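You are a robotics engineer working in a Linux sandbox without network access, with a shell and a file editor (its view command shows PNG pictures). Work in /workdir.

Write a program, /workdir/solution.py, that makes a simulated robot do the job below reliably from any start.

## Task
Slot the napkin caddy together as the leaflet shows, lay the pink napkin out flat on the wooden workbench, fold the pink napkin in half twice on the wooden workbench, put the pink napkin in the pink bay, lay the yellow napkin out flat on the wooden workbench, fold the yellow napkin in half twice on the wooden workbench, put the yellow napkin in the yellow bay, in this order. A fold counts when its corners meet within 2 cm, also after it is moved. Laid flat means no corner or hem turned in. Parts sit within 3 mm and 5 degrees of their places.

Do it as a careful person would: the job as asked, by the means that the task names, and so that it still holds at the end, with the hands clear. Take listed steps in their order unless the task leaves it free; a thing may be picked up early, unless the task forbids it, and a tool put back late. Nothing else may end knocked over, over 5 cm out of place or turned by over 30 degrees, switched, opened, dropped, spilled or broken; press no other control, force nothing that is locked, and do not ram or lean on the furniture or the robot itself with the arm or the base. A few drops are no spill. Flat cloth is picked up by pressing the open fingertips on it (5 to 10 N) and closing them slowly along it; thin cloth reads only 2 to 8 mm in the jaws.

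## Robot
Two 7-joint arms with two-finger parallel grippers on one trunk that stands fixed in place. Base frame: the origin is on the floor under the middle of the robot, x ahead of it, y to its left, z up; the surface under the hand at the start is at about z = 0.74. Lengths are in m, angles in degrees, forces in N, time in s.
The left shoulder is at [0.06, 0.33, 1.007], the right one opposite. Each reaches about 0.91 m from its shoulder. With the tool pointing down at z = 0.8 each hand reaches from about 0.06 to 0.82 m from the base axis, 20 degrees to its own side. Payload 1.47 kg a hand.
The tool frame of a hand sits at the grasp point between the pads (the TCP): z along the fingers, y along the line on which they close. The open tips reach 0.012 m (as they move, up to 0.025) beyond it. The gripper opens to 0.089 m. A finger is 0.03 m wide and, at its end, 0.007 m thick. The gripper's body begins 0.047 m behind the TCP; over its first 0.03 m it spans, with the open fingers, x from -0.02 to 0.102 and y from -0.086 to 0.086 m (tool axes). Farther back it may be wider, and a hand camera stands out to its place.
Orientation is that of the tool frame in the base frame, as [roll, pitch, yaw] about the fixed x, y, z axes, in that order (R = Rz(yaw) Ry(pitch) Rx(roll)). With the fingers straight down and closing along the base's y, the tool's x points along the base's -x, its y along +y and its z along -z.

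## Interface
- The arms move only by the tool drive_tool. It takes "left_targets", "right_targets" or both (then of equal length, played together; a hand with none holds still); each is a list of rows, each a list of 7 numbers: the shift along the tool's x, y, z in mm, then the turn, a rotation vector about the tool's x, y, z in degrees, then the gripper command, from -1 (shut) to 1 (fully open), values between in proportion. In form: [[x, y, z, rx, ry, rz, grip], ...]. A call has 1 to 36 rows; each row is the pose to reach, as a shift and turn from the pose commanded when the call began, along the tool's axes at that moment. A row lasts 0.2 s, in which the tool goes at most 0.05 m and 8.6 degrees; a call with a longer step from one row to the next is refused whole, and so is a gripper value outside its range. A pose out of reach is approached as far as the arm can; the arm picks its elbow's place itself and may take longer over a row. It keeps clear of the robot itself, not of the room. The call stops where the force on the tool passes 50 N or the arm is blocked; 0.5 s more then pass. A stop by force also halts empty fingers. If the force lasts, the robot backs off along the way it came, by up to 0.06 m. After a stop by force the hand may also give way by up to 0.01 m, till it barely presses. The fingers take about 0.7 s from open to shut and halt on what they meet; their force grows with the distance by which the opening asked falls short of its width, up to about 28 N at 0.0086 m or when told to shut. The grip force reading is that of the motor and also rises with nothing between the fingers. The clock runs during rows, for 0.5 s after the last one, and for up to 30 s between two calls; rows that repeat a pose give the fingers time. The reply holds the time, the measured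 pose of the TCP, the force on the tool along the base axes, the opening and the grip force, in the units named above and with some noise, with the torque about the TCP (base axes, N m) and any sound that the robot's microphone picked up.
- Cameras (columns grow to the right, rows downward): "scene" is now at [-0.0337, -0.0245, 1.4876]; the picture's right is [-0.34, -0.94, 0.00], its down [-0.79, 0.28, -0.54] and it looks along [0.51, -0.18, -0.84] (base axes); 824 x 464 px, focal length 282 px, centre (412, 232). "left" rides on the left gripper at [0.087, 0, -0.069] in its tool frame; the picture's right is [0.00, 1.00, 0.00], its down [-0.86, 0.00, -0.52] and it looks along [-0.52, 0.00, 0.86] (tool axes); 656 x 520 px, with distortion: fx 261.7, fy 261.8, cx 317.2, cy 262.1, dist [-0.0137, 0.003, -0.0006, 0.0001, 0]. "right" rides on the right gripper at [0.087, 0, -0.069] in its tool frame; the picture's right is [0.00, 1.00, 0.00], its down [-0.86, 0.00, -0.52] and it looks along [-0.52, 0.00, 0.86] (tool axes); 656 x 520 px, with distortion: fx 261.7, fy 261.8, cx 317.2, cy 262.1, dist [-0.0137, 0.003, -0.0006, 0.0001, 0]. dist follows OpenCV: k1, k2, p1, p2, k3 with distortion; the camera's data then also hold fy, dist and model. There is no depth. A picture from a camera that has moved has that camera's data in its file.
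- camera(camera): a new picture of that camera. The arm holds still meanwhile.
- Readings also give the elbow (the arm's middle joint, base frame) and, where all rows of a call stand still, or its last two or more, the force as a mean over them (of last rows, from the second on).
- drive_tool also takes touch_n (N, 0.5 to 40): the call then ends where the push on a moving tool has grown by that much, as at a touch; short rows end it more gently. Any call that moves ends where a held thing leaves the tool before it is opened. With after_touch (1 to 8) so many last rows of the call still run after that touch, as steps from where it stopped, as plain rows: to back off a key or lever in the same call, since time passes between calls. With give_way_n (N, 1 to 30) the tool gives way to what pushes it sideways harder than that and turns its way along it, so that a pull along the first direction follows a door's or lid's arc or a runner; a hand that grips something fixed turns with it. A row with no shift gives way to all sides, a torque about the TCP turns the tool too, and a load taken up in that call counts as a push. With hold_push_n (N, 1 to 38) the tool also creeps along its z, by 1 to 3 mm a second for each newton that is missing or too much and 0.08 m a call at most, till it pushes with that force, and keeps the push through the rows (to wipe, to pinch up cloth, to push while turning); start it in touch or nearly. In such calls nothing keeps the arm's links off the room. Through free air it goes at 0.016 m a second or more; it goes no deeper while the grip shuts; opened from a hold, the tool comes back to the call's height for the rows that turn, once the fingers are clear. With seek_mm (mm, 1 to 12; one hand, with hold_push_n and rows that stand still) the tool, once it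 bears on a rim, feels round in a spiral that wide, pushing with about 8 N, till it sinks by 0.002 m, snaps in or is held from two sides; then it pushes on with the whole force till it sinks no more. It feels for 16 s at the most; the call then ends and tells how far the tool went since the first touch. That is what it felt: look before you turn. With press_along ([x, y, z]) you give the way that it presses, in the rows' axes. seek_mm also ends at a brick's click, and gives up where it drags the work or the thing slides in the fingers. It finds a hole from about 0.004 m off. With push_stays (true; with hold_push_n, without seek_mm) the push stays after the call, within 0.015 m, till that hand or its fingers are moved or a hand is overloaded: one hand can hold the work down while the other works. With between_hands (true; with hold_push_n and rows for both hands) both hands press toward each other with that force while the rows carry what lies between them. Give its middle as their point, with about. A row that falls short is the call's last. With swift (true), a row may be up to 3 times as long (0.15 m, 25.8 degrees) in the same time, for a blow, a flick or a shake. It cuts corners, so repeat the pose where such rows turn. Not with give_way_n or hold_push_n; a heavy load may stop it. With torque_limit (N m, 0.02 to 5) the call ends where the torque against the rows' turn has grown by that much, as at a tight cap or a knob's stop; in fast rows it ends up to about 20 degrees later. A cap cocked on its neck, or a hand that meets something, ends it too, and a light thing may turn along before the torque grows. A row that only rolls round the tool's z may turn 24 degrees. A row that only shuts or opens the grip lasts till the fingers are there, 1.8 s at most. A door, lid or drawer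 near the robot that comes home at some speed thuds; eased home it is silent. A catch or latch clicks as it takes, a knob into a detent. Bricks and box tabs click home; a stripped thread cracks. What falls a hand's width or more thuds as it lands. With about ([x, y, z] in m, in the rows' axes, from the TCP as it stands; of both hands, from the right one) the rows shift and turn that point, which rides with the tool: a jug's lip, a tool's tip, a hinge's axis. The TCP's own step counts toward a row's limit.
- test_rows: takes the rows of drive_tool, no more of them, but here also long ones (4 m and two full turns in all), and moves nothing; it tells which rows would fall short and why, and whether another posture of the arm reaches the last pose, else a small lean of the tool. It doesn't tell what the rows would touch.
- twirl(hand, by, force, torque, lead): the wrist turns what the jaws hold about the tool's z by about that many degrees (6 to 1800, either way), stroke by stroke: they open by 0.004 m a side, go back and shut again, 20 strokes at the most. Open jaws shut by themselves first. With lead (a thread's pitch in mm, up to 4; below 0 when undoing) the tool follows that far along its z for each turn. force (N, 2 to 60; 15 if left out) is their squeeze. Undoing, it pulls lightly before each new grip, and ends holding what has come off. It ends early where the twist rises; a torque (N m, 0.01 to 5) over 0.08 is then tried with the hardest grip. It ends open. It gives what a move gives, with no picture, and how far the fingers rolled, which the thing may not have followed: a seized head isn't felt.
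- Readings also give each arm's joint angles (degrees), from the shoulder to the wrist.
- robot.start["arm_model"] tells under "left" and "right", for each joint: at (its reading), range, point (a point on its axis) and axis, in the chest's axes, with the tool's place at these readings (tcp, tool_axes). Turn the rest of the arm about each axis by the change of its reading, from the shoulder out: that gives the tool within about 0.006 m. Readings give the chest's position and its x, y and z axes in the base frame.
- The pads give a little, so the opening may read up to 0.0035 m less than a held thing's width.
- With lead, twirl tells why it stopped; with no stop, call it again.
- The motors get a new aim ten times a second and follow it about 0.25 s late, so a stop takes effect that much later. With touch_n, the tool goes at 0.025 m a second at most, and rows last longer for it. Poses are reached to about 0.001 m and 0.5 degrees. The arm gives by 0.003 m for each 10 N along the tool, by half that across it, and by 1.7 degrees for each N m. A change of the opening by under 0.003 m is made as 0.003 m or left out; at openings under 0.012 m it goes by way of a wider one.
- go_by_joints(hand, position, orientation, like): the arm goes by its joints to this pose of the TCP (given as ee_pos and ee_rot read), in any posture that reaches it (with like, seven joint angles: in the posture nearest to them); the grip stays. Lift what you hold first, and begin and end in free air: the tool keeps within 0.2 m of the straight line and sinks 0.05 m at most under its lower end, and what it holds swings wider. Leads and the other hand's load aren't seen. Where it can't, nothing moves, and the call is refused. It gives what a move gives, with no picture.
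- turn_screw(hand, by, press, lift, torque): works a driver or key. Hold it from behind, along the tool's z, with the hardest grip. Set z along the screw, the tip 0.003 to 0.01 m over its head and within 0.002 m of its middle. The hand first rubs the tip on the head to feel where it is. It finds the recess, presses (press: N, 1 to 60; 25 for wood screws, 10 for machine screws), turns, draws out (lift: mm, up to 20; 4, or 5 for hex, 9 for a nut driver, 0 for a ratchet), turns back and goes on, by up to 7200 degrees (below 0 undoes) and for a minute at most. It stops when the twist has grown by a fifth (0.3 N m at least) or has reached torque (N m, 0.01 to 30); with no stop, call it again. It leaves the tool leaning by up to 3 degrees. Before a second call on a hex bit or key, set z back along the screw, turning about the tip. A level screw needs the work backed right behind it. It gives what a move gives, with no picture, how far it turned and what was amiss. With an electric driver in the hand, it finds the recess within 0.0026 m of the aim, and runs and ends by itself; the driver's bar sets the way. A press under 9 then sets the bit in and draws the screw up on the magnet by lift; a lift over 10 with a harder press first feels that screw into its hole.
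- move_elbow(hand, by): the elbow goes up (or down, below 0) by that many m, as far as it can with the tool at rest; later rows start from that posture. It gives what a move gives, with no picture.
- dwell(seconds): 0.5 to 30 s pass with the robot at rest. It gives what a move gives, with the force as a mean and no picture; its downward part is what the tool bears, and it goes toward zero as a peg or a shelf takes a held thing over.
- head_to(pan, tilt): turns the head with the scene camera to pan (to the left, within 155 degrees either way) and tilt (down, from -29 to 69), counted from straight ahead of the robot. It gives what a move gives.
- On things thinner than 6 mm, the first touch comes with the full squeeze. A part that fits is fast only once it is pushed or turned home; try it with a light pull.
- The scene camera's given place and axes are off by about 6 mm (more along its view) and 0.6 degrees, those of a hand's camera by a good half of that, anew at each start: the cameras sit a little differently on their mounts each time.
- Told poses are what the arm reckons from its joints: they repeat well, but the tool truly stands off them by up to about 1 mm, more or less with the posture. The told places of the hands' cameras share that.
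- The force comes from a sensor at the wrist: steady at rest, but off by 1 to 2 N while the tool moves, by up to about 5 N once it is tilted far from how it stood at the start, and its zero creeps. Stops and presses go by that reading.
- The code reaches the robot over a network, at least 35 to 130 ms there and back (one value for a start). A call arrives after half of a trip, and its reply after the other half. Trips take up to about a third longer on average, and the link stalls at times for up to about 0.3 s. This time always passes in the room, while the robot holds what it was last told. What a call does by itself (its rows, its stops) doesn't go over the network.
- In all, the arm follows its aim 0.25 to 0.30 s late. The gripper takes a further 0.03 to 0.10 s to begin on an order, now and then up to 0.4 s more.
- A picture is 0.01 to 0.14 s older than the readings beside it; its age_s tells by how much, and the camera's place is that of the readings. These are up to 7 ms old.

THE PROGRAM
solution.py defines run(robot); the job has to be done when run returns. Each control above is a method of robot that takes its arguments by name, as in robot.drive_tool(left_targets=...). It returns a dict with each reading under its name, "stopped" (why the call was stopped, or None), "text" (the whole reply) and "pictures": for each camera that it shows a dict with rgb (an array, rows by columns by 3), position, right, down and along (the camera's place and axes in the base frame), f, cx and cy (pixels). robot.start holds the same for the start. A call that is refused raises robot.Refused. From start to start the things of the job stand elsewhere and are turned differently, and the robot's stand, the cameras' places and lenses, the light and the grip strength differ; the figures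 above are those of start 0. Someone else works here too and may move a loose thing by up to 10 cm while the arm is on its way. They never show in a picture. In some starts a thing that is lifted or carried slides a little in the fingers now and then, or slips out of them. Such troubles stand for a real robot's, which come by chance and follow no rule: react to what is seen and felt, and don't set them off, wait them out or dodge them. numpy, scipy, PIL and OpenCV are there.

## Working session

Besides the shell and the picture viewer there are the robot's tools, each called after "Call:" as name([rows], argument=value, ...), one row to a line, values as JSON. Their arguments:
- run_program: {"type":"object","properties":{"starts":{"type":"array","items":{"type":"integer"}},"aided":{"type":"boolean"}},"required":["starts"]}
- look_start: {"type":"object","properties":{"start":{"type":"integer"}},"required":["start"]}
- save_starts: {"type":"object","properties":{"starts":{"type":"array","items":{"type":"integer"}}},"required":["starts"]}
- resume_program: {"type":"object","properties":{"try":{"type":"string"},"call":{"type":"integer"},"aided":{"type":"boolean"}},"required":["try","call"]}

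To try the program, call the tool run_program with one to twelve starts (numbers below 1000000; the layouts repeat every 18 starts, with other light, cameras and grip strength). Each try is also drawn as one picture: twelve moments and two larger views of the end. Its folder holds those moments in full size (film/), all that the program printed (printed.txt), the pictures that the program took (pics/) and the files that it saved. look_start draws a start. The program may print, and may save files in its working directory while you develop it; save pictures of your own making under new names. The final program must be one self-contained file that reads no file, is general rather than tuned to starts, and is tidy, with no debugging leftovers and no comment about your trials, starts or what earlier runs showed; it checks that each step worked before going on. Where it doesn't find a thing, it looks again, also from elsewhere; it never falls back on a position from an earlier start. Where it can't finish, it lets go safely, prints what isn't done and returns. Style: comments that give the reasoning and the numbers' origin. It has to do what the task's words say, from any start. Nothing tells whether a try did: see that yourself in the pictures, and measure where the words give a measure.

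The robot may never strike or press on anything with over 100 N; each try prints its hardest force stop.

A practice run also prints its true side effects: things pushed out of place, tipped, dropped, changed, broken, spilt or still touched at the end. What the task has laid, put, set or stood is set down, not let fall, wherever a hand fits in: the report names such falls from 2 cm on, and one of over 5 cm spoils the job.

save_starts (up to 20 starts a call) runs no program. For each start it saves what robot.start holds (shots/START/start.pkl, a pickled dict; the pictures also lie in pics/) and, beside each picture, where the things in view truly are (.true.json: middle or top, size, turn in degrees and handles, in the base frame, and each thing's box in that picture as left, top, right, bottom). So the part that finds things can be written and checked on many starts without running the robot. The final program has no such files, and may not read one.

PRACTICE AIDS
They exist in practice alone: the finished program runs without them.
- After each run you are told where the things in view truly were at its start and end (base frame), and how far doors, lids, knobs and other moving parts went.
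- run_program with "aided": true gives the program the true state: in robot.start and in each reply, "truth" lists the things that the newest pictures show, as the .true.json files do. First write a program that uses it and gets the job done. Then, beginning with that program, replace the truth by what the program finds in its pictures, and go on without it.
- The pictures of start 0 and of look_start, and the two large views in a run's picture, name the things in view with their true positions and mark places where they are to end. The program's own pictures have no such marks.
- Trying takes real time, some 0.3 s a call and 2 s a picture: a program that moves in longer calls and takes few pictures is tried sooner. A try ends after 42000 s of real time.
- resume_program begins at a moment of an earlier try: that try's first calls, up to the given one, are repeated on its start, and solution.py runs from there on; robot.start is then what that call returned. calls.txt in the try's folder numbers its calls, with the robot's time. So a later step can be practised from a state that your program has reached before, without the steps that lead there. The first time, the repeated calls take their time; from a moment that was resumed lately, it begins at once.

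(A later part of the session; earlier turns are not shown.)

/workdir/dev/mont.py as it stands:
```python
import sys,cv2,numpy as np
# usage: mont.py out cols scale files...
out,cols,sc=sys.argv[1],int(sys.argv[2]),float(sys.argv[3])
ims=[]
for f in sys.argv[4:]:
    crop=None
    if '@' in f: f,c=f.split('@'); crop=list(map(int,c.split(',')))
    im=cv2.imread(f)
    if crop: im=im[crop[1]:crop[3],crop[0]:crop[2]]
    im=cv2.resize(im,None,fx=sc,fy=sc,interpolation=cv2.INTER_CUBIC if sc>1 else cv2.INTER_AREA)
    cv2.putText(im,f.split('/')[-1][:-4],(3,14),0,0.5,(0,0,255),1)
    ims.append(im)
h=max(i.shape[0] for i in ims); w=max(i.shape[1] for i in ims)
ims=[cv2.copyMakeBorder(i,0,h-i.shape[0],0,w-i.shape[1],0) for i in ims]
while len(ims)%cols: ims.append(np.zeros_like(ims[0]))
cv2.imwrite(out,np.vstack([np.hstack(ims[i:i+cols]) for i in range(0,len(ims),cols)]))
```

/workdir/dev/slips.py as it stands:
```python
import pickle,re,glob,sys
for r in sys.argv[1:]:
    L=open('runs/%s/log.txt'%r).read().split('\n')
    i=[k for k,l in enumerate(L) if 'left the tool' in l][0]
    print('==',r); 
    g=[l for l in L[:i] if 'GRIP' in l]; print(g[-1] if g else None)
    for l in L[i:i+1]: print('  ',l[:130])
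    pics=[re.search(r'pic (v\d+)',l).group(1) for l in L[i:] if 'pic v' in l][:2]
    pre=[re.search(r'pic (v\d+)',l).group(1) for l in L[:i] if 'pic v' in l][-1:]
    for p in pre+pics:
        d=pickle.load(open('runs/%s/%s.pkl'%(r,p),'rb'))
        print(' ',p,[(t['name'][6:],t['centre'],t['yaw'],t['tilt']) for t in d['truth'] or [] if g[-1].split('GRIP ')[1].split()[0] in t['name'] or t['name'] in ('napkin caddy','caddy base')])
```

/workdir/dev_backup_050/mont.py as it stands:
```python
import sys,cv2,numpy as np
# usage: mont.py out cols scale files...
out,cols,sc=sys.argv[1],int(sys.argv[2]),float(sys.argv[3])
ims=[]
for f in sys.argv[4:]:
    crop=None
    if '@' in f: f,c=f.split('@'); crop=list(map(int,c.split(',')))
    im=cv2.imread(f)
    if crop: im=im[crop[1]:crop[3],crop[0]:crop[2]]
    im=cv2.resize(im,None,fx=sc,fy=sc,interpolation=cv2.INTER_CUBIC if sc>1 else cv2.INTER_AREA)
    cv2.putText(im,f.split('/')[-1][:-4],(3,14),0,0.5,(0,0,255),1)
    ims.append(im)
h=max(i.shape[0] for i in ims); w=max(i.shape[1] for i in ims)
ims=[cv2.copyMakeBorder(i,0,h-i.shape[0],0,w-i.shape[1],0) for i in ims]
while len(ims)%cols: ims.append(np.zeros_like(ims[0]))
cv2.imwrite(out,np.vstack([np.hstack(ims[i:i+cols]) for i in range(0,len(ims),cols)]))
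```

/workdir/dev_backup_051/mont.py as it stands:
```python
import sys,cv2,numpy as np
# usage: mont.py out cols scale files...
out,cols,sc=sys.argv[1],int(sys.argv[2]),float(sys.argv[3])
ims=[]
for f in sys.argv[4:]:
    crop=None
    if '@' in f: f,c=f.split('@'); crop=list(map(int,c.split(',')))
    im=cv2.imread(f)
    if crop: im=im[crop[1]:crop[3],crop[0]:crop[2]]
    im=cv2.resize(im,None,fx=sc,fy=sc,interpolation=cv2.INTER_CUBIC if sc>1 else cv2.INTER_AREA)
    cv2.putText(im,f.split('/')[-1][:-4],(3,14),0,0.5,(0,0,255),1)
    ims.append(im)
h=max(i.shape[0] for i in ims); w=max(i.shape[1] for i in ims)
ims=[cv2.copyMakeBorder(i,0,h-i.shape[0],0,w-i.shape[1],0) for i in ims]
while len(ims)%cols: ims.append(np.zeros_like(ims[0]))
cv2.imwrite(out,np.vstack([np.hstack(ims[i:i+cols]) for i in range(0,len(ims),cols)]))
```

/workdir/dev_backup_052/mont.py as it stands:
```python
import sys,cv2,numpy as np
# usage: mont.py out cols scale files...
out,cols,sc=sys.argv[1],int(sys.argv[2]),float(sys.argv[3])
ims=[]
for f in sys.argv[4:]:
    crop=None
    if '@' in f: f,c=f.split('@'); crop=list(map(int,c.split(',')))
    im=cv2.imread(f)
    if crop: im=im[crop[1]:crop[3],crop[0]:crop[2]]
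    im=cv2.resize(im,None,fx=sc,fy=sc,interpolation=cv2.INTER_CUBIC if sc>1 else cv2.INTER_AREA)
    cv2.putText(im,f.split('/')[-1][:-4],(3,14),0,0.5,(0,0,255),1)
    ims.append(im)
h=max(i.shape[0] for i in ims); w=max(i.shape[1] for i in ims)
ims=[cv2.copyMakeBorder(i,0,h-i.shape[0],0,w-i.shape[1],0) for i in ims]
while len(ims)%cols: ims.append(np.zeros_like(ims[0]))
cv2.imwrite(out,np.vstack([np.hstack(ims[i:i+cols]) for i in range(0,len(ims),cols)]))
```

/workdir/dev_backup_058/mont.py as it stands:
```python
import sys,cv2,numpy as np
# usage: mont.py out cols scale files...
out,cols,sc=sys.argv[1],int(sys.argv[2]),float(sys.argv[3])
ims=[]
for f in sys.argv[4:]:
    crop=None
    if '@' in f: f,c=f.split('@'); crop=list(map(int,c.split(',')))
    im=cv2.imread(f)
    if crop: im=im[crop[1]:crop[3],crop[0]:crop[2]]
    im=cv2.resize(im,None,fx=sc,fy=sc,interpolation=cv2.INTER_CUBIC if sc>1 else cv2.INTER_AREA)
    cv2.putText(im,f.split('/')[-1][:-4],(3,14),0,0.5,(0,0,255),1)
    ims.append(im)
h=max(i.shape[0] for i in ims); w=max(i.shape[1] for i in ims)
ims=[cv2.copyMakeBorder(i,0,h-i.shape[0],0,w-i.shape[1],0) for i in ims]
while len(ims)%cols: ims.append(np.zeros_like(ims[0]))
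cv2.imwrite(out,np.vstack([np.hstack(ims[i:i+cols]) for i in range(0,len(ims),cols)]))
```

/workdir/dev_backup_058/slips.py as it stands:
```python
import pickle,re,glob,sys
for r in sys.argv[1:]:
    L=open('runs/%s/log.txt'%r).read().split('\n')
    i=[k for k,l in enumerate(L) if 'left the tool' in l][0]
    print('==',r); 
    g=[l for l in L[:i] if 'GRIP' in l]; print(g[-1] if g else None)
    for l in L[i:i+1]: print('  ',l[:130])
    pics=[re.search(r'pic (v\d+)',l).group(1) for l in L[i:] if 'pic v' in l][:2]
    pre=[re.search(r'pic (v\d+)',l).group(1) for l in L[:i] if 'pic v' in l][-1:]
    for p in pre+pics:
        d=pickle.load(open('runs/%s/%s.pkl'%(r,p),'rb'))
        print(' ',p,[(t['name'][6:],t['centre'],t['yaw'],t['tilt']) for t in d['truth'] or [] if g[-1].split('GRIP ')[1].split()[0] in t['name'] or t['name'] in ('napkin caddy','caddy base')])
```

```bash
cd /workdir; for s in 0 2 4 6 8 9; do echo == $s; grep -E 'NOTE|GRIP|caught|FAILED' runs/060_start$s/log.txt | cut -c1-260; done
```

```text
== 0
[  176   86.8 c49] GRIP side right 0 0
[  294  130.8 c77] GRIP side right 180 0
[  336  149.7 c86] NOTE DROP side right t 0.36 [ 0.471 -0.541] False
[  336  149.7 c86] NOTE stood False right [ 0.4719 -0.4938  0.8002]
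[  379  169.9 c100] NOTE stray side v22 0.68 [ 0.4693 -0.5617  0.7551] [ 2.6 -1.2 92.1] [([0.475, -0.563, 0.758], 92.0, 116), ([0.474, -0.303, 0.764], 90.0, 0)]
[  379  169.9 c100] NOTE FAILED no hand reaches the side where it lies
== 2
[  158   79.3 c49] GRIP side right 0 0
[  200   98.9 c58] NOTE DROP side right t 0.22 [ 0.493 -0.254] False
[  200   98.9 c58] NOTE stood False right [ 0.4855 -0.1907  0.7995]
[  246  119.5 c72] NOTE stray side v19 0.73 [ 0.4921 -0.2633  0.7524] [178.1  -0.3 111.6] [([0.497, -0.351, 0.762], -92.0, 0), ([0.491, -0.262, 0.752], 88.0, 67)]
[  246  119.5 c72] NOTE upright right 1
[  302  147.7 c90] NOTE stray side v23 0.68 [ 0.491  -0.2659  0.7526] [-1.1 -0.  67.8] [([0.497, -0.351, 0.762], -92.0, 0), ([0.491, -0.265, 0.753], 88.0, 67)]
[  302  147.7 c90] NOTE upright right 1
[  363  180.0 c108] NOTE stray side v27 0.66 [ 0.4936 -0.2665  0.7531] [179.   -1.2 112.5] [([0.497, -0.351, 0.762], -92.0, 0), ([0.491, -0.265, 0.753], 88.0, 67)]
[  363  180.0 c108] NOTE upright right -1
[  426  210.8 c126] NOTE stray side v31 0.64 [ 0.4931 -0.2668  0.7532] [-0.9  1.2 67.2] [([0.497, -0.351, 0.762], -92.0, 0), ([0.491, -0.266, 0.753], 88.0, 67)]
[  426  210.8 c126] NOTE upright right 1
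[  490  241.6 c144] NOTE stray side v35 0.55 [ 0.4907 -0.2639  0.7566] [179.8  -0.1  88.1] [([0.497, -0.351, 0.762], -92.0, 0), ([0.491, -0.266, 0.753], 88.0, 67)]
[  490  241.6 c144] NOTE upright right -1
[  570  275.2 c164] NOTE stray side v39 0.68 [ 0.4908 -0.2631  0.7554] [179.6   1.4   0. ] [([0.497, -0.351, 0.762], -92.0, 0), ([0.494, -0.262, 0.756], 90.0, 0)]
[  570  275.2 c164] GRIP side right 0 0
[  655  302.6 c177] caught [0. 0. 0.] [-0.63 -0.2   0.19] 0 1.39 -0.007076189824124405
[  776  330.2 c196] GRIP side right 180 0
[  983  384.6 c229] GRIP end board left 0 0
[ 1038  398.7 c237] NOTE DROP end board left t 0.73 [ 0.457 -0.043] False
[ 1038  398.7 c237] NOTE stood False left [ 0.4057 -0.0933  0.8651]
[ 1107  419.9 c253] NOTE stray end board v51 0.76 [ 0.4803 -0.014   0.7674] [90.8 16.7 85. ] [([0.48, -0.013, 0.77], -90.0, 90), ([0.655, 0.085, 0.776], -96.0, 0)]
[ 1107  419.9 c253] NOTE upright left -1
[ 1224  454.7 c267] NOTE passed True True v52
[ 1291  470.6 c273] NOTE stood True right [ 0.4771 -0.195   0.7476]
[ 1357  489.8 c287] NOTE stray end board v56 0.94 [ 0.4784 -0.1938  0.7777] [-0.  -0.3 -0. ] [([0.478, -0.193, 0.778], 180.0, 0), ([0.655, 0.085, 0.776], -96.0, 0)]
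[ 1357  489.8 c287] GRIP end board left 180 0
[ 1579  548.1 c320] GRIP end board right 180 20
[ 1843  608.6 c355] GRIP divider left 0 10
[ 1888  620.1 c363] NOTE DROP divider left t 0.16 [0.659 0.052] False
[ 1888  620.1 c363] NOTE stood False left [ 0.5688 -0.0002  0.8255]
[ 1966  641.7 c379] NOTE stray divider v69 0.8 [0.6029 0.0732 0.7641] [-91.   -0.3  91. ] [([0.602, 0.074, 0.766], -91.0, 90)]
[ 1966  641.7 c379] NOTE upright left -1
[ 2141  683.5 c394] NOTE passed True True v70
[ 2213  697.8 c400] NOTE stood True right [ 0.4775 -0.1921  0.7475]
[ 2274  716.8 c414] NOTE stray divider v74 0.93 [ 0.4777 -0.1929  0.7976] [ 0.   0.3 -0. ] [([0.477, -0.192, 0.798], 0.0, 0)]
[ 2274  716.8 c414] GRIP divider left 180 0
[ 2453  763.0 c440] NOTE ASSEMBLED
== 4
[  158   77.7 c49] GRIP side right 0 0
[  198   97.1 c58] NOTE DROP side right t 0.64 [ 0.525 -0.289] False
[  198   97.1 c58] NOTE stood False right [ 0.5357 -0.2176  0.8004]
[  241  115.8 c72] NOTE stray side v19 0.7 [ 0.527  -0.3103  0.7541] [-3.7 -0.1 89.2] [([0.495, -0.489, 0.762], -97.0, 0), ([0.526, -0.311, 0.754], -97.0, 90)]
[  241  115.8 c72] NOTE FAILED no hand reaches the side where it lies
== 6
[  160   81.0 c49] GRIP side right 180 0
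[  303  125.8 c77] GRIP side right 0 0
[  343  145.8 c86] NOTE DROP side right t 0.72 [ 0.47  -0.299] False
[  343  145.8 c86] NOTE stood False right [ 0.4714 -0.2388  0.8004]
[  381  165.4 c100] NOTE stray side v22 0.7 [ 0.4749 -0.295   0.7649] [-178.    -1.7    0. ] [([0.473, -0.377, 0.764], -90.0, 0), ([0.473, -0.294, 0.764], 92.0, 0)]
[  381  165.4 c100] GRIP side right 0 0
[  539  217.4 c132] GRIP end board left 0 0
[  632  249.2 c149] caught [0. 0. 0.] [-0.57 -0.45 -0.05] -0.0022 2.04 -0.029710401450391104
[  779  287.5 c175] GRIP end board right 180 0
[  830  301.3 c183] NOTE DROP end board right t 0.08 [ 0.635 -0.064] False
[  830  301.3 c183] NOTE stood False right [ 0.5584 -0.1574  0.8656]
[  889  317.9 c197] NOTE stray end board v36 0.88 [ 0.6471 -0.1119  0.7605] [-96.7   8.2  91.8] [([0.307, -0.291, 0.778], -90.0, 0), ([0.65, -0.11, 0.76], -97.0, 87)]
[  889  317.9 c197] NOTE upright right -1
[  997  348.8 c216] NOTE stray end board v40 0.88 [ 0.6797 -0.1132  0.7587] [-93.7   9.2  88.7] [([0.307, -0.291, 0.778], -90.0, 0), ([0.682, -0.112, 0.758], -94.0, 87)]
[  997  348.8 c216] NOTE upright right 1
[ 1130  382.0 c229] NOTE passed True True v41
[ 1205  400.4 c235] NOTE stood True left [ 0.4011 -0.0723  0.7397]
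[ 1280  424.3 c251] NOTE stray end board v45 0.64 [ 0.4004 -0.0743  0.7704] [90.7 -2.8  0. ] [([0.307, -0.291, 0.778], -90.0, 0), ([0.402, -0.072, 0.77], 90.0, 0)]
[ 1280  424.3 c251] GRIP end board right 180 0
[ 1467  476.4 c281] GRIP divider left 0 20
[ 1536  496.3 c292] NOTE DROP divider left t 0.31 [ 0.62  -0.087] False
[ 1536  496.3 c292] NOTE stood False left [ 0.5261 -0.1485  0.8243]
[ 1600  516.7 c308] NOTE stray divider v53 0.96 [ 0.5116 -0.1045  0.7406] [-77.9  -0.9  90.2] [([0.514, -0.105, 0.744], -78.0, 90)]
[ 1600  516.7 c308] NOTE upright right 1
[ 1737  549.8 c321] NOTE passed True True v54
[ 1817  566.3 c327] NOTE stood True left [ 0.4007 -0.0722  0.74  ]
[ 1893  589.9 c343] NOTE stray divider v58 0.94 [ 0.3984 -0.0718  0.7885] [90.   0.1  0. ] [([0.4, -0.071, 0.79], 90.0, 0)]
[ 1893  589.9 c343] GRIP divider right 180 0
[ 2060  630.8 c366] NOTE ASSEMBLED
== 8
[  157   78.9 c49] GRIP side right 180 0
[  196   97.2 c58] NOTE DROP side right t 0.05 [ 0.441 -0.457] False
[  196   97.2 c58] NOTE stood False right [ 0.4265 -0.3974  0.8   ]
[  237  115.1 c72] NOTE stray side v19 0.67 [ 0.4374 -0.4413  0.7592] [ 11.6   0.2 115.8] [([0.436, -0.44, 0.758], -78.0, 68), ([0.433, -0.417, 0.762], 102.0, 1)]
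[  237  115.1 c72] NOTE upright right -1
[  310  145.7 c90] NOTE stray side v23 0.67 [ 0.4357 -0.4412  0.7589] [ 11.7  -0.7 113.6] [([0.436, -0.44, 0.758], -78.0, 68), ([0.433, -0.417, 0.762], 102.0, 1)]
[  310  145.7 c90] NOTE upright right -1
[  368  176.7 c108] NOTE stray side v27 0.67 [ 0.4369 -0.4411  0.759 ] [-168.4   -0.    65.6] [([0.436, -0.44, 0.758], -78.0, 69), ([0.433, -0.417, 0.762], 102.0, 0)]
[  368  176.7 c108] NOTE upright right 1
[  428  206.1 c126] NOTE stray side v31 0.68 [ 0.4372 -0.4411  0.7581] [-168.3   -0.2   67.6] [([0.436, -0.44, 0.758], -78.0, 69), ([0.433, -0.417, 0.762], 102.0, 0)]
[  428  206.1 c126] NOTE upright right 1
[  492  235.5 c144] NOTE stray side v35 0.68 [ 0.4371 -0.4412  0.7586] [-168.3   -0.2   67.4] [([0.436, -0.44, 0.758], -78.0, 69), ([0.433, -0.417, 0.762], 102.0, 0)]
[  492  235.5 c144] NOTE upright right 1
[  550  264.7 c162] NOTE stray side v39 0.68 [ 0.4369 -0.4416  0.7583] [ 11.7  -0.1 111.7] [([0.436, -0.44, 0.758], -78.0, 69), ([0.433, -0.417, 0.762], 102.0, 0)]
[  550  264.7 c162] NOTE upright right -1
[  606  294.8 c180] NOTE stray side v43 0.66 [ 0.4366 -0.4415  0.759 ] [ 11.8  -0.  113.8] [([0.436, -0.44, 0.758], -78.0, 69), ([0.433, -0.417, 0.762], 102.0, 0)]
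[  606  294.8 c180] NOTE upright right -1
[  677  325.5 c198] NOTE stray side v47 0.66 [ 0.4373 -0.4411  0.7593] [-168.3   -0.    66.5] [([0.436, -0.44, 0.758], -78.0, 69), ([0.433, -0.417, 0.762], 102.0, 0)]
[  677  325.5 c198] NOTE upright right -1
[  755  352.2 c216] NOTE stray side v51 0.69 [ 0.4334 -0.4417  0.7583] [-168.4    1.5   65.6] [([0.436, -0.44, 0.758], -78.0, 69), ([0.433, -0.417, 0.762], 102.0, 0)]
[  755  352.2 c216] NOTE upright right 1
[  840  381.6 c234] NOTE stray side v55 0.68 [ 0.4371 -0.4412  0.758 ] [-168.3    0.1   67.8] [([0.436, -0.44, 0.758], -78.0, 69), ([0.433, -0.417, 0.762], 102.0, 0)]
[  840  381.6 c234] NOTE upright right 1
[  926  412.2 c252] NOTE stray side v59 0.68 [ 0.4374 -0.4412  0.7587] [-168.3   -0.    67.9] [([0.436, -0.44, 0.758], -78.0, 70), ([0.433, -0.417, 0.762], 102.0, 0)]
[  926  412.2 c252] NOTE upright right 1
[  984  431.4 c261] NOTE FAILED the side could not be fitted
== 9
[  162   81.5 c49] GRIP side right 180 0
[  204  101.1 c58] NOTE DROP side right t 0.41 [ 0.503 -0.382] False
[  204  101.1 c58] NOTE stood False right [ 0.5302 -0.3303  0.8004]
[  246  119.9 c72] NOTE stray side v19 0.81 [ 0.4698 -0.4267  0.7619] [-10.    1.3   0. ] [([0.499, -0.371, 0.75], 76.0, 107), ([0.468, -0.425, 0.762], 80.0, 0)]
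[  246  119.9 c72] GRIP side right 0 0
[  515  238.6 c136] NOTE stray side v32 0.79 [ 0.4938 -0.3703  0.7509] [-14.2  -1.7 106.4] [([0.499, -0.371, 0.75], 76.0, 107), ([0.551, -0.139, 0.764], 93.0, 0)]
[  515  238.6 c136] NOTE FAILED no hand reaches the side where it lies
```

```bash
cd /workdir; sed -n '/c72\] NOTE stray/,/c81\]/p' runs/060_start2/log.txt | cut -c1-200;  sed -n '/c108\] NOTE stray/,/c117\]/p' runs/060_start2/log.txt | cut -c1-200; sed -n '/c197\] NOTE stray/,/c207\]/p' runs/060_start6/log.txt | cut -c1-200; python3 dev/mont.py dev/v.png 3 0.9 runs/060_start2/v019.png runs/060_start8/v019.png runs/060_start9/v019.png runs/060_start0/v022.png runs/060_start6/v036.png runs/060_start6/v041.png
```

```text
[  246  119.5 c72] NOTE stray side v19 0.73 [ 0.4921 -0.2633  0.7524] [178.1  -0.3 111.6] [([0.497, -0.351, 0.762], -92.0, 0), ([0.491, -0.262, 0.752], 88.0, 67)]
[  246  119.5 c72] NOTE upright right 1
[  255  125.2 c73]    {'hand': 'right', 'position': [0.470796019921002, -0.23717196758852374, 0.93], 'orientation': [-158.3589501242525, -0.3094237119131998, 178.07832445862167], 'like': [np.float64(1
[  258  126.8 c74]     r[0.4706, -0.2371, 0.8165][-158.3, -0.3, 178.2] F[-0.2, -0.1, 0.4] o0.0484 j7=-137 
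[  263  129.5 c75]    {'touch_n': 8} r[0.4699, -0.2511, 0.7793][-158.3, -0.2, 178.3] F[-0.7, -0.7, 1.6] o0.0484 j7=-134 stopped in row 6 (right hand): the force on the tool changed by as much as was a
[  265  130.4 c76]     r[0.4701, -0.252, 0.7799][-158.4, -0.2, 178.2] F[-1.02, -0.48, 1.92] o0.0484 j7=-134 
[  266  131.2 c77]     r[0.4704, -0.2372, 0.8167][-158.4, -0.4, 177.8] F[-0.3, -0.6, 0.0] o0.0484 j7=-137 
[  268  132.5 c78]     r[0.4709, -0.2377, 0.9302][-158.5, -0.4, 177.8] F[0.0, -0.3, 0.1] o0.0484 j7=-146 
[  271  134.4 c79]    {'hand': 'right', 'position': [0.4733445306883921, -0.2103997272670381, 0.9531977238019026], 'orientation': [180.0, -13.000000000000005, 90.02052205386951], 'like': [np.float64(1
[  273  135.7 c80]     r[0.4739, -0.2107, 0.9536][179.9, -13.0, 90.3] F[0.3, -0.1, 0.1] o0.0884 j7=-89 
[  274  135.7 c81]    pic v020 right
[  363  180.0 c108] NOTE stray side v27 0.66 [ 0.4936 -0.2665  0.7531] [179.   -1.2 112.5] [([0.497, -0.351, 0.762], -92.0, 0), ([0.491, -0.265, 0.753], 88.0, 67)]
[  363  180.0 c108] NOTE upright right -1
[  374  187.0 c109]    {'hand': 'right', 'position': [0.5178837573467674, -0.24060978030793528, 0.93], 'orientation': [157.5236627115535, 1.157253332114074, -1.0212680789007846], 'like': [np.float64(1
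[  377  188.7 c110]     r[0.5179, -0.2402, 0.8157][157.5, 1.1, -1.0] F[-0.1, 0.0, 0.1] o0.0484 j7=37 
[  382  191.3 c111]    {'touch_n': 8} r[0.5173, -0.2561, 0.7804][157.5, 1.1, -1.0] F[-0.4, -1.0, 1.1] o0.0480 j7=38 stopped in row 5 (right hand): the force on the tool changed by as much as was asked
[  384  192.2 c112]     r[0.5171, -0.2556, 0.7805][157.5, 1.0, -1.0] F[0.51, -0.72, 1.19] o0.0480 j7=38 
[  385  193.0 c113]     r[0.517, -0.2407, 0.8154][157.5, 1.1, -0.9] F[-0.4, 0.0, -0.2] o0.0484 j7=37 
[  387  194.3 c114]     r[0.5176, -0.2404, 0.9307][157.6, 1.1, -0.9] F[-0.1, -0.2, -0.2] o0.0484 j7=31 
[  393  197.5 c115]    {'hand': 'right', 'position': [0.47308071301600313, -0.2227625758173269, 0.9531977238019026], 'orientation': [180.0, -13.000000000000005, 90.53431033729467], 'like': [np.float64
[  396  198.7 c116]     r[0.4731, -0.2227, 0.9527][180.0, -13.2, 90.6] F[0.22, -0.26, 0.02] o0.0884 j7=-90 
[  397  198.7 c117]    pic v028 right
[  889  317.9 c197] NOTE stray end board v36 0.88 [ 0.6471 -0.1119  0.7605] [-96.7   8.2  91.8] [([0.307, -0.291, 0.778], -90.0, 0), ([0.65, -0.11, 0.76], -97.0, 87)]
[  889  317.9 c197] NOTE upright right -1
[  906  324.2 c198]    {'hand': 'right', 'position': [0.6464088638176904, -0.09909867221755495, 0.93], 'orientation': [178.17595660139727, -8.181287184624622, 83.33056783436372], 'like': [np.float64(2
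[  911  325.9 c199]     r[0.6465, -0.0995, 0.8307][178.2, -8.4, 83.4] F[-0.3, -0.3, 0.2] o0.0755 j7=-64 
[  919  328.6 c200]    {'touch_n': 8} r[0.6486, -0.092, 0.7813][178.2, -8.4, 83.4] F[-0.6, -0.3, 0.0] o0.0755 j7=-64 
[  928  330.3 c201]     r[0.6514, -0.0927, 0.7902][177.5, -8.3, 83.2] F[-1.68, -1.19, 7.27] o0.0000 j7=-64 stopped in row 2 (right hand): the held thing left the tool; the commanded pose is now the me
[  933  331.8 c202]     r[0.6513, -0.0928, 0.7898][177.5, -8.3, 83.2] F[-0.6, -0.33, 0.25] o0.0755 j7=-64 
[  936  333.0 c203]     r[0.6463, -0.0987, 0.8299][178.2, -8.2, 83.2] F[-0.4, -0.3, 0.2] o0.0755 j7=-64 
[  940  334.2 c204]     r[0.6466, -0.0995, 0.9289][178.3, -8.2, 83.1] F[-0.2, -0.6, -1.0] o0.0752 j7=-63 
[  946  335.9 c205]    {'hand': 'right', 'position': [0.47139144731480753, -0.3606129050741615, 0.9531977238019026], 'orientation': [180.0, -13.000000000000005, 89.7441227551542], 'like': [np.float64(
[  950  337.4 c206]     r[0.4719, -0.3605, 0.9531][180.0, -12.9, 89.8] F[-0.44, -0.3, 0.12] o0.0883 j7=-108 
[  952  337.4 c207]    pic v037 right
```

View /workdir/dev/v.png

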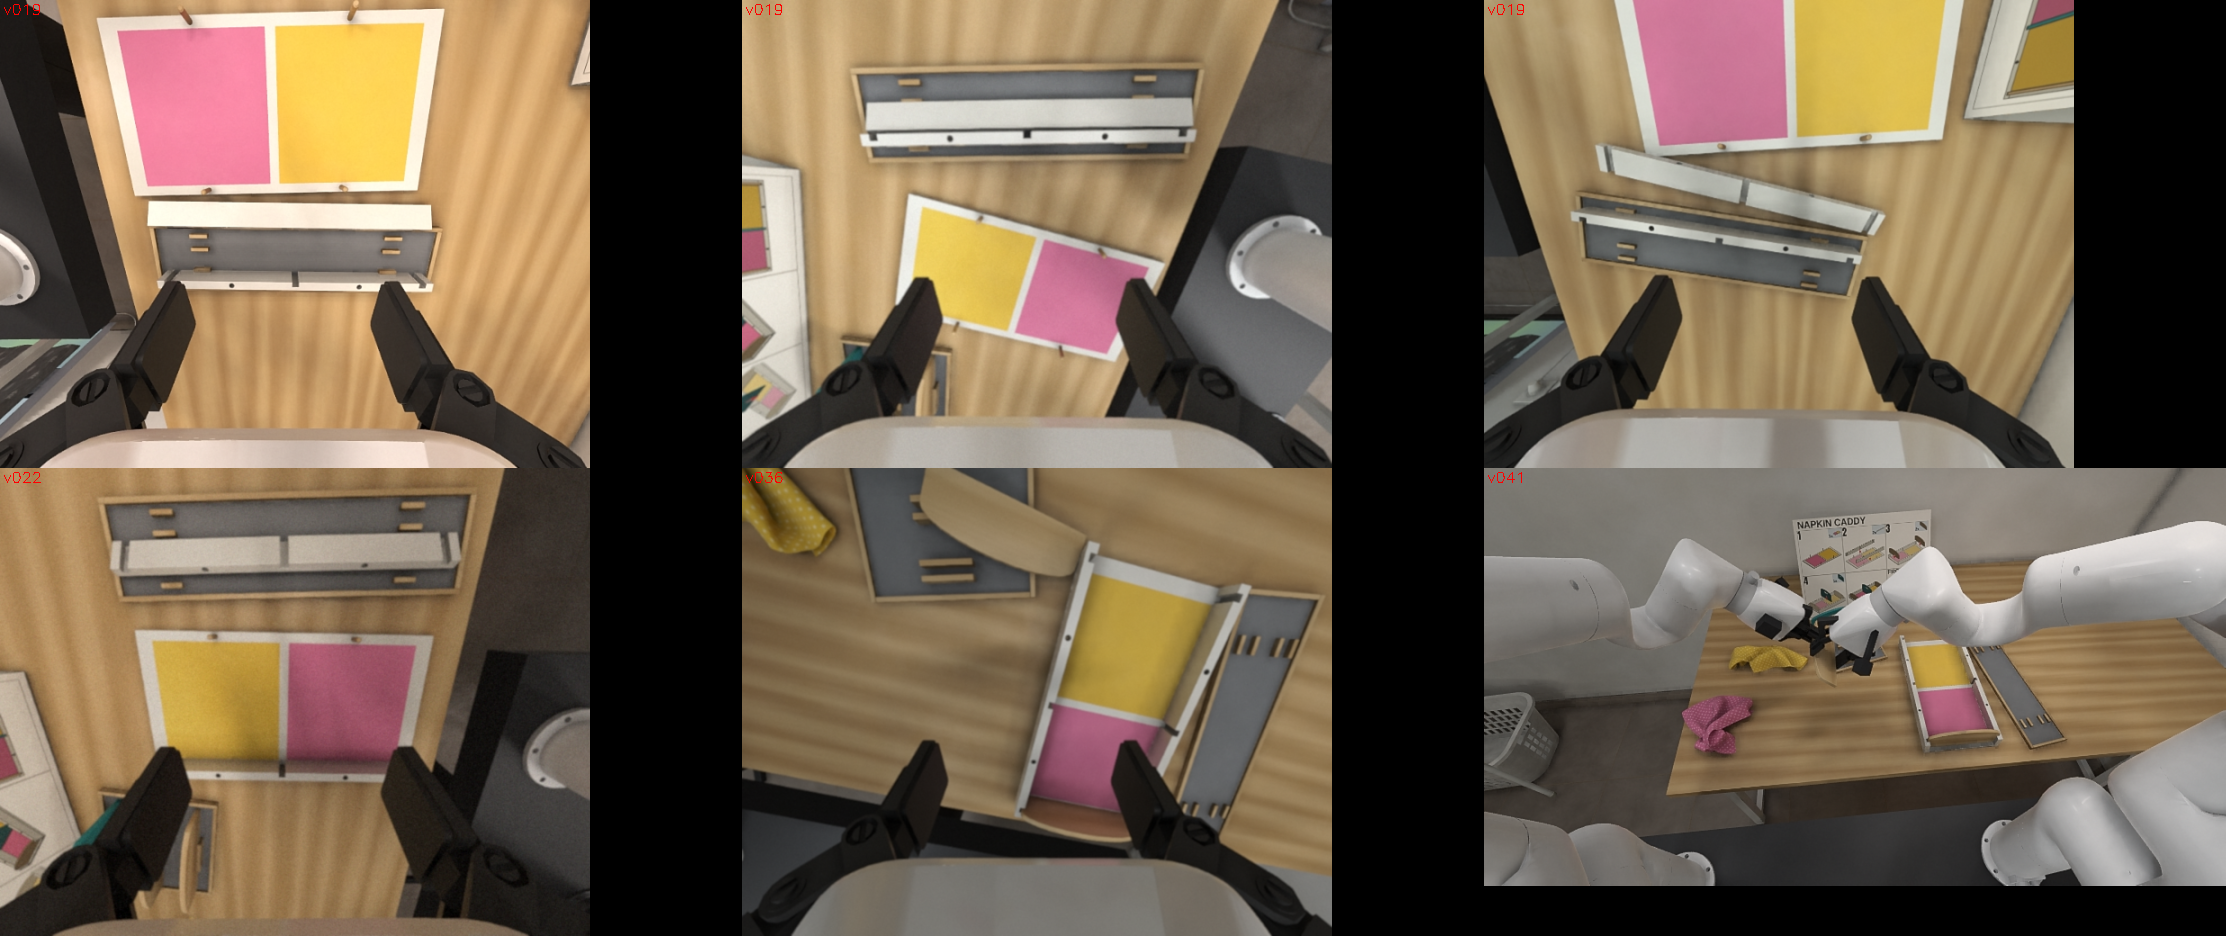

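```bash
cd /workdir; for s in 156 161 163 166; do echo == $s; grep -B3 -A1 -m1 'left the tool' runs/058_start$s/log.txt | cut -c1-170; done; python3 dev/slips.py 058_start161 058_start163 058_start166 | cut -c1-250; grep -h 'held \[' runs/05[4-8]*/log.txt | awk '{print}' | sed 's/.*held//' | python3 -c "
import sys,re
for l in sys.stdin:
    v=[float(x) for x in re.findall(r'-?\d+\.?\d*',l)]
    if abs(v[0])>2.5 or abs(v[2])>2: print(l.strip())
"
```

```text
== 156
[ 3007  919.0 c545]     l[0.5191, 0.0213, 0.7789][179.5, -0.1, -80.9] F[-0.2, -0.8, 0.7] o0.0008 j7=-44 
[ 3013  919.8 c546]     l[0.5207, 0.0198, 0.785][180.0, -0.3, -81.5] F[-0.2, -0.5, 0.7] o0.0008 j7=-44 
[ 3013  919.8 c546] PINCH 2 [0.0008]
[ 3050  924.4 c547]     l[0.3723, 0.2057, 1.1198][-179.7, 0.0, -6.5] F[-0.3, -1.1, 0.9] o0.0000 j7=13 stopped in row 21 (left hand): the held thing left the tool; the com
[ 3063  928.1 c548]     l[0.3562, -0.1841, 0.7847][-180.0, -0.1, 0.0] F[-0.7, -0.2, 0.9] o0.0000 j7=72 
== 161
[  163   85.3 c54]    {'touch_n': 8} r[0.4139, -0.4051, 0.7831][-179.8, 0.1, 4.3] F[0.1, -0.2, 0.2] o0.0300 j7=-17 
[  167   86.4 c55]     r[0.4138, -0.4051, 0.7831][-179.9, 0.1, 4.3] F[0.02, -0.08, 0.41] o0.0120 j7=-17 
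[  170   87.4 c56]     r[0.4144, -0.4051, 0.8032][-179.8, 0.1, 4.3] F[0.2, 0.0, -0.7] o0.0120 j7=-16 
[  179   90.1 c57]     r[0.4203, -0.2213, 0.9296][179.9, 0.0, 0.7] F[0.1, 0.2, 0.3] o0.0000 j7=12 stopped in row 12 (right hand): the held thing left the tool; the comman
[  181   91.1 c58]     r[0.4203, -0.2215, 0.9297][179.9, 0.0, 0.7] F[0.14, -0.08, 0.01] o0.0300 j7=12 
== 163
[  308  144.6 c88]    {'touch_n': 8} r[0.4872, -0.4913, 0.7832][179.9, 0.0, -4.0] F[0.1, -0.4, -0.3] o0.0300 j7=-17 
[  312  145.8 c89]     r[0.4873, -0.4913, 0.7832][179.9, 0.0, -4.0] F[0.05, -0.44, -0.21] o0.0120 j7=-17 
[  315  146.8 c90]     r[0.487, -0.4913, 0.8032][179.9, 0.0, -4.0] F[0.0, -0.5, -1.5] o0.0120 j7=-17 
[  325  150.6 c91]     r[0.4734, -0.3419, 0.8304][-179.9, -0.1, 0.0] F[0.27, -0.28, -0.6] o0.0000 j7=-1 stopped in row 17 (right hand): the held thing left the tool; the 
[  327  151.8 c92]     r[0.4734, -0.3419, 0.8305][-179.9, -0.1, 0.0] F[0.13, -0.28, -0.2] o0.0300 j7=-2 
== 166
[  287  139.3 c82]    {'touch_n': 8} r[0.5012, -0.4391, 0.7831][-179.9, -0.2, -7.1] F[0.3, 0.3, -0.2] o0.0295 j7=-8 
[  291  140.8 c83]     r[0.5012, -0.4391, 0.7833][-179.9, -0.3, -7.2] F[0.33, 0.34, 0.0] o0.0121 j7=-8 
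[  295  142.0 c84]     r[0.5006, -0.4394, 0.8031][-179.9, -0.3, -7.2] F[0.3, 0.5, -1.1] o0.0121 j7=-8 
[  305  145.9 c85]     r[0.5399, -0.2029, 0.8479][-179.9, -0.1, -1.9] F[0.5, 0.4, -0.1] o0.0000 j7=19 stopped in row 17 (right hand): the held thing left the tool; the co
[  308  147.4 c86]     r[0.5397, -0.203, 0.8474][-179.9, -0.1, -1.9] F[0.24, 0.32, -0.31] o0.0301 j7=19 
== 058_start161
[  143   73.8 c49] GRIP side right 0 0
   [  179   90.1 c57]     r[0.4203, -0.2213, 0.9296][179.9, 0.0, 0.7] F[0.1, 0.2, 0.3] o0.0000 j7=12 stopped in row 12 (right hand): 
  v015 [('side', [0.419, -0.454, 0.762], -86.0, 0), ('side', [0.415, -0.404, 0.762], 94.0, 0), (' caddy', [0.423, -0.24, 0.756], -90.0, 0)]
  v016 [('side', [0.419, -0.454, 0.762], -86.0, 0), ('side', [0.42, -0.269, 0.764], 92.0, 0), (' caddy', [0.423, -0.24, 0.756], -90.0, 0)]
  v017 [('side', [0.419, -0.454, 0.762], -86.0, 0), ('side', [0.42, -0.269, 0.764], 92.0, 0), (' caddy', [0.423, -0.24, 0.756], -90.0, 0)]
== 058_start163
[  290  132.2 c83] GRIP side right 180 0
   [  325  150.6 c91]     r[0.4734, -0.3419, 0.8304][-179.9, -0.1, 0.0] F[0.27, -0.28, -0.6] o0.0000 j7=-1 stopped in row 17 (right h
  v018 [('side', [0.487, -0.492, 0.762], -94.0, 0), ('side', [0.473, -0.203, 0.764], 90.0, 0), (' caddy', [0.473, -0.29, 0.756], -90.0, 0)]
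  v019 [('side', [0.472, -0.342, 0.764], -90.0, 0), ('side', [0.473, -0.203, 0.764], 90.0, 0), (' caddy', [0.473, -0.29, 0.756], -90.0, 0)]
  v020 [('side', [0.472, -0.342, 0.764], -90.0, 0), ('side', [0.473, -0.203, 0.764], 90.0, 0), (' caddy', [0.473, -0.29, 0.756], -90.0, 0)]
== 058_start166
[  269  127.5 c77] GRIP side right 0 0
   [  305  145.9 c85]     r[0.5399, -0.2029, 0.8479][-179.9, -0.1, -1.9] F[0.5, 0.4, -0.1] o0.0000 j7=19 stopped in row 17 (right han
  v018 [('side', [0.536, -0.342, 0.764], -92.0, 0), ('side', [0.502, -0.439, 0.762], 83.0, 0), (' caddy', [0.538, -0.255, 0.756], -92.0, 0)]
  v019 [('side', [0.536, -0.342, 0.764], -92.0, 0), ('side', [0.545, -0.2, 0.764], 87.0, 0), (' caddy', [0.538, -0.255, 0.756], -92.0, 0)]
  v020 [('side', [0.536, -0.342, 0.764], -92.0, 0), ('side', [0.545, -0.2, 0.764], 87.0, 0), (' caddy', [0.538, -0.255, 0.756], -92.0, 0)]
[-4.21  0.   -0.  ] [-0.    0.   -1.51] 24 10
```

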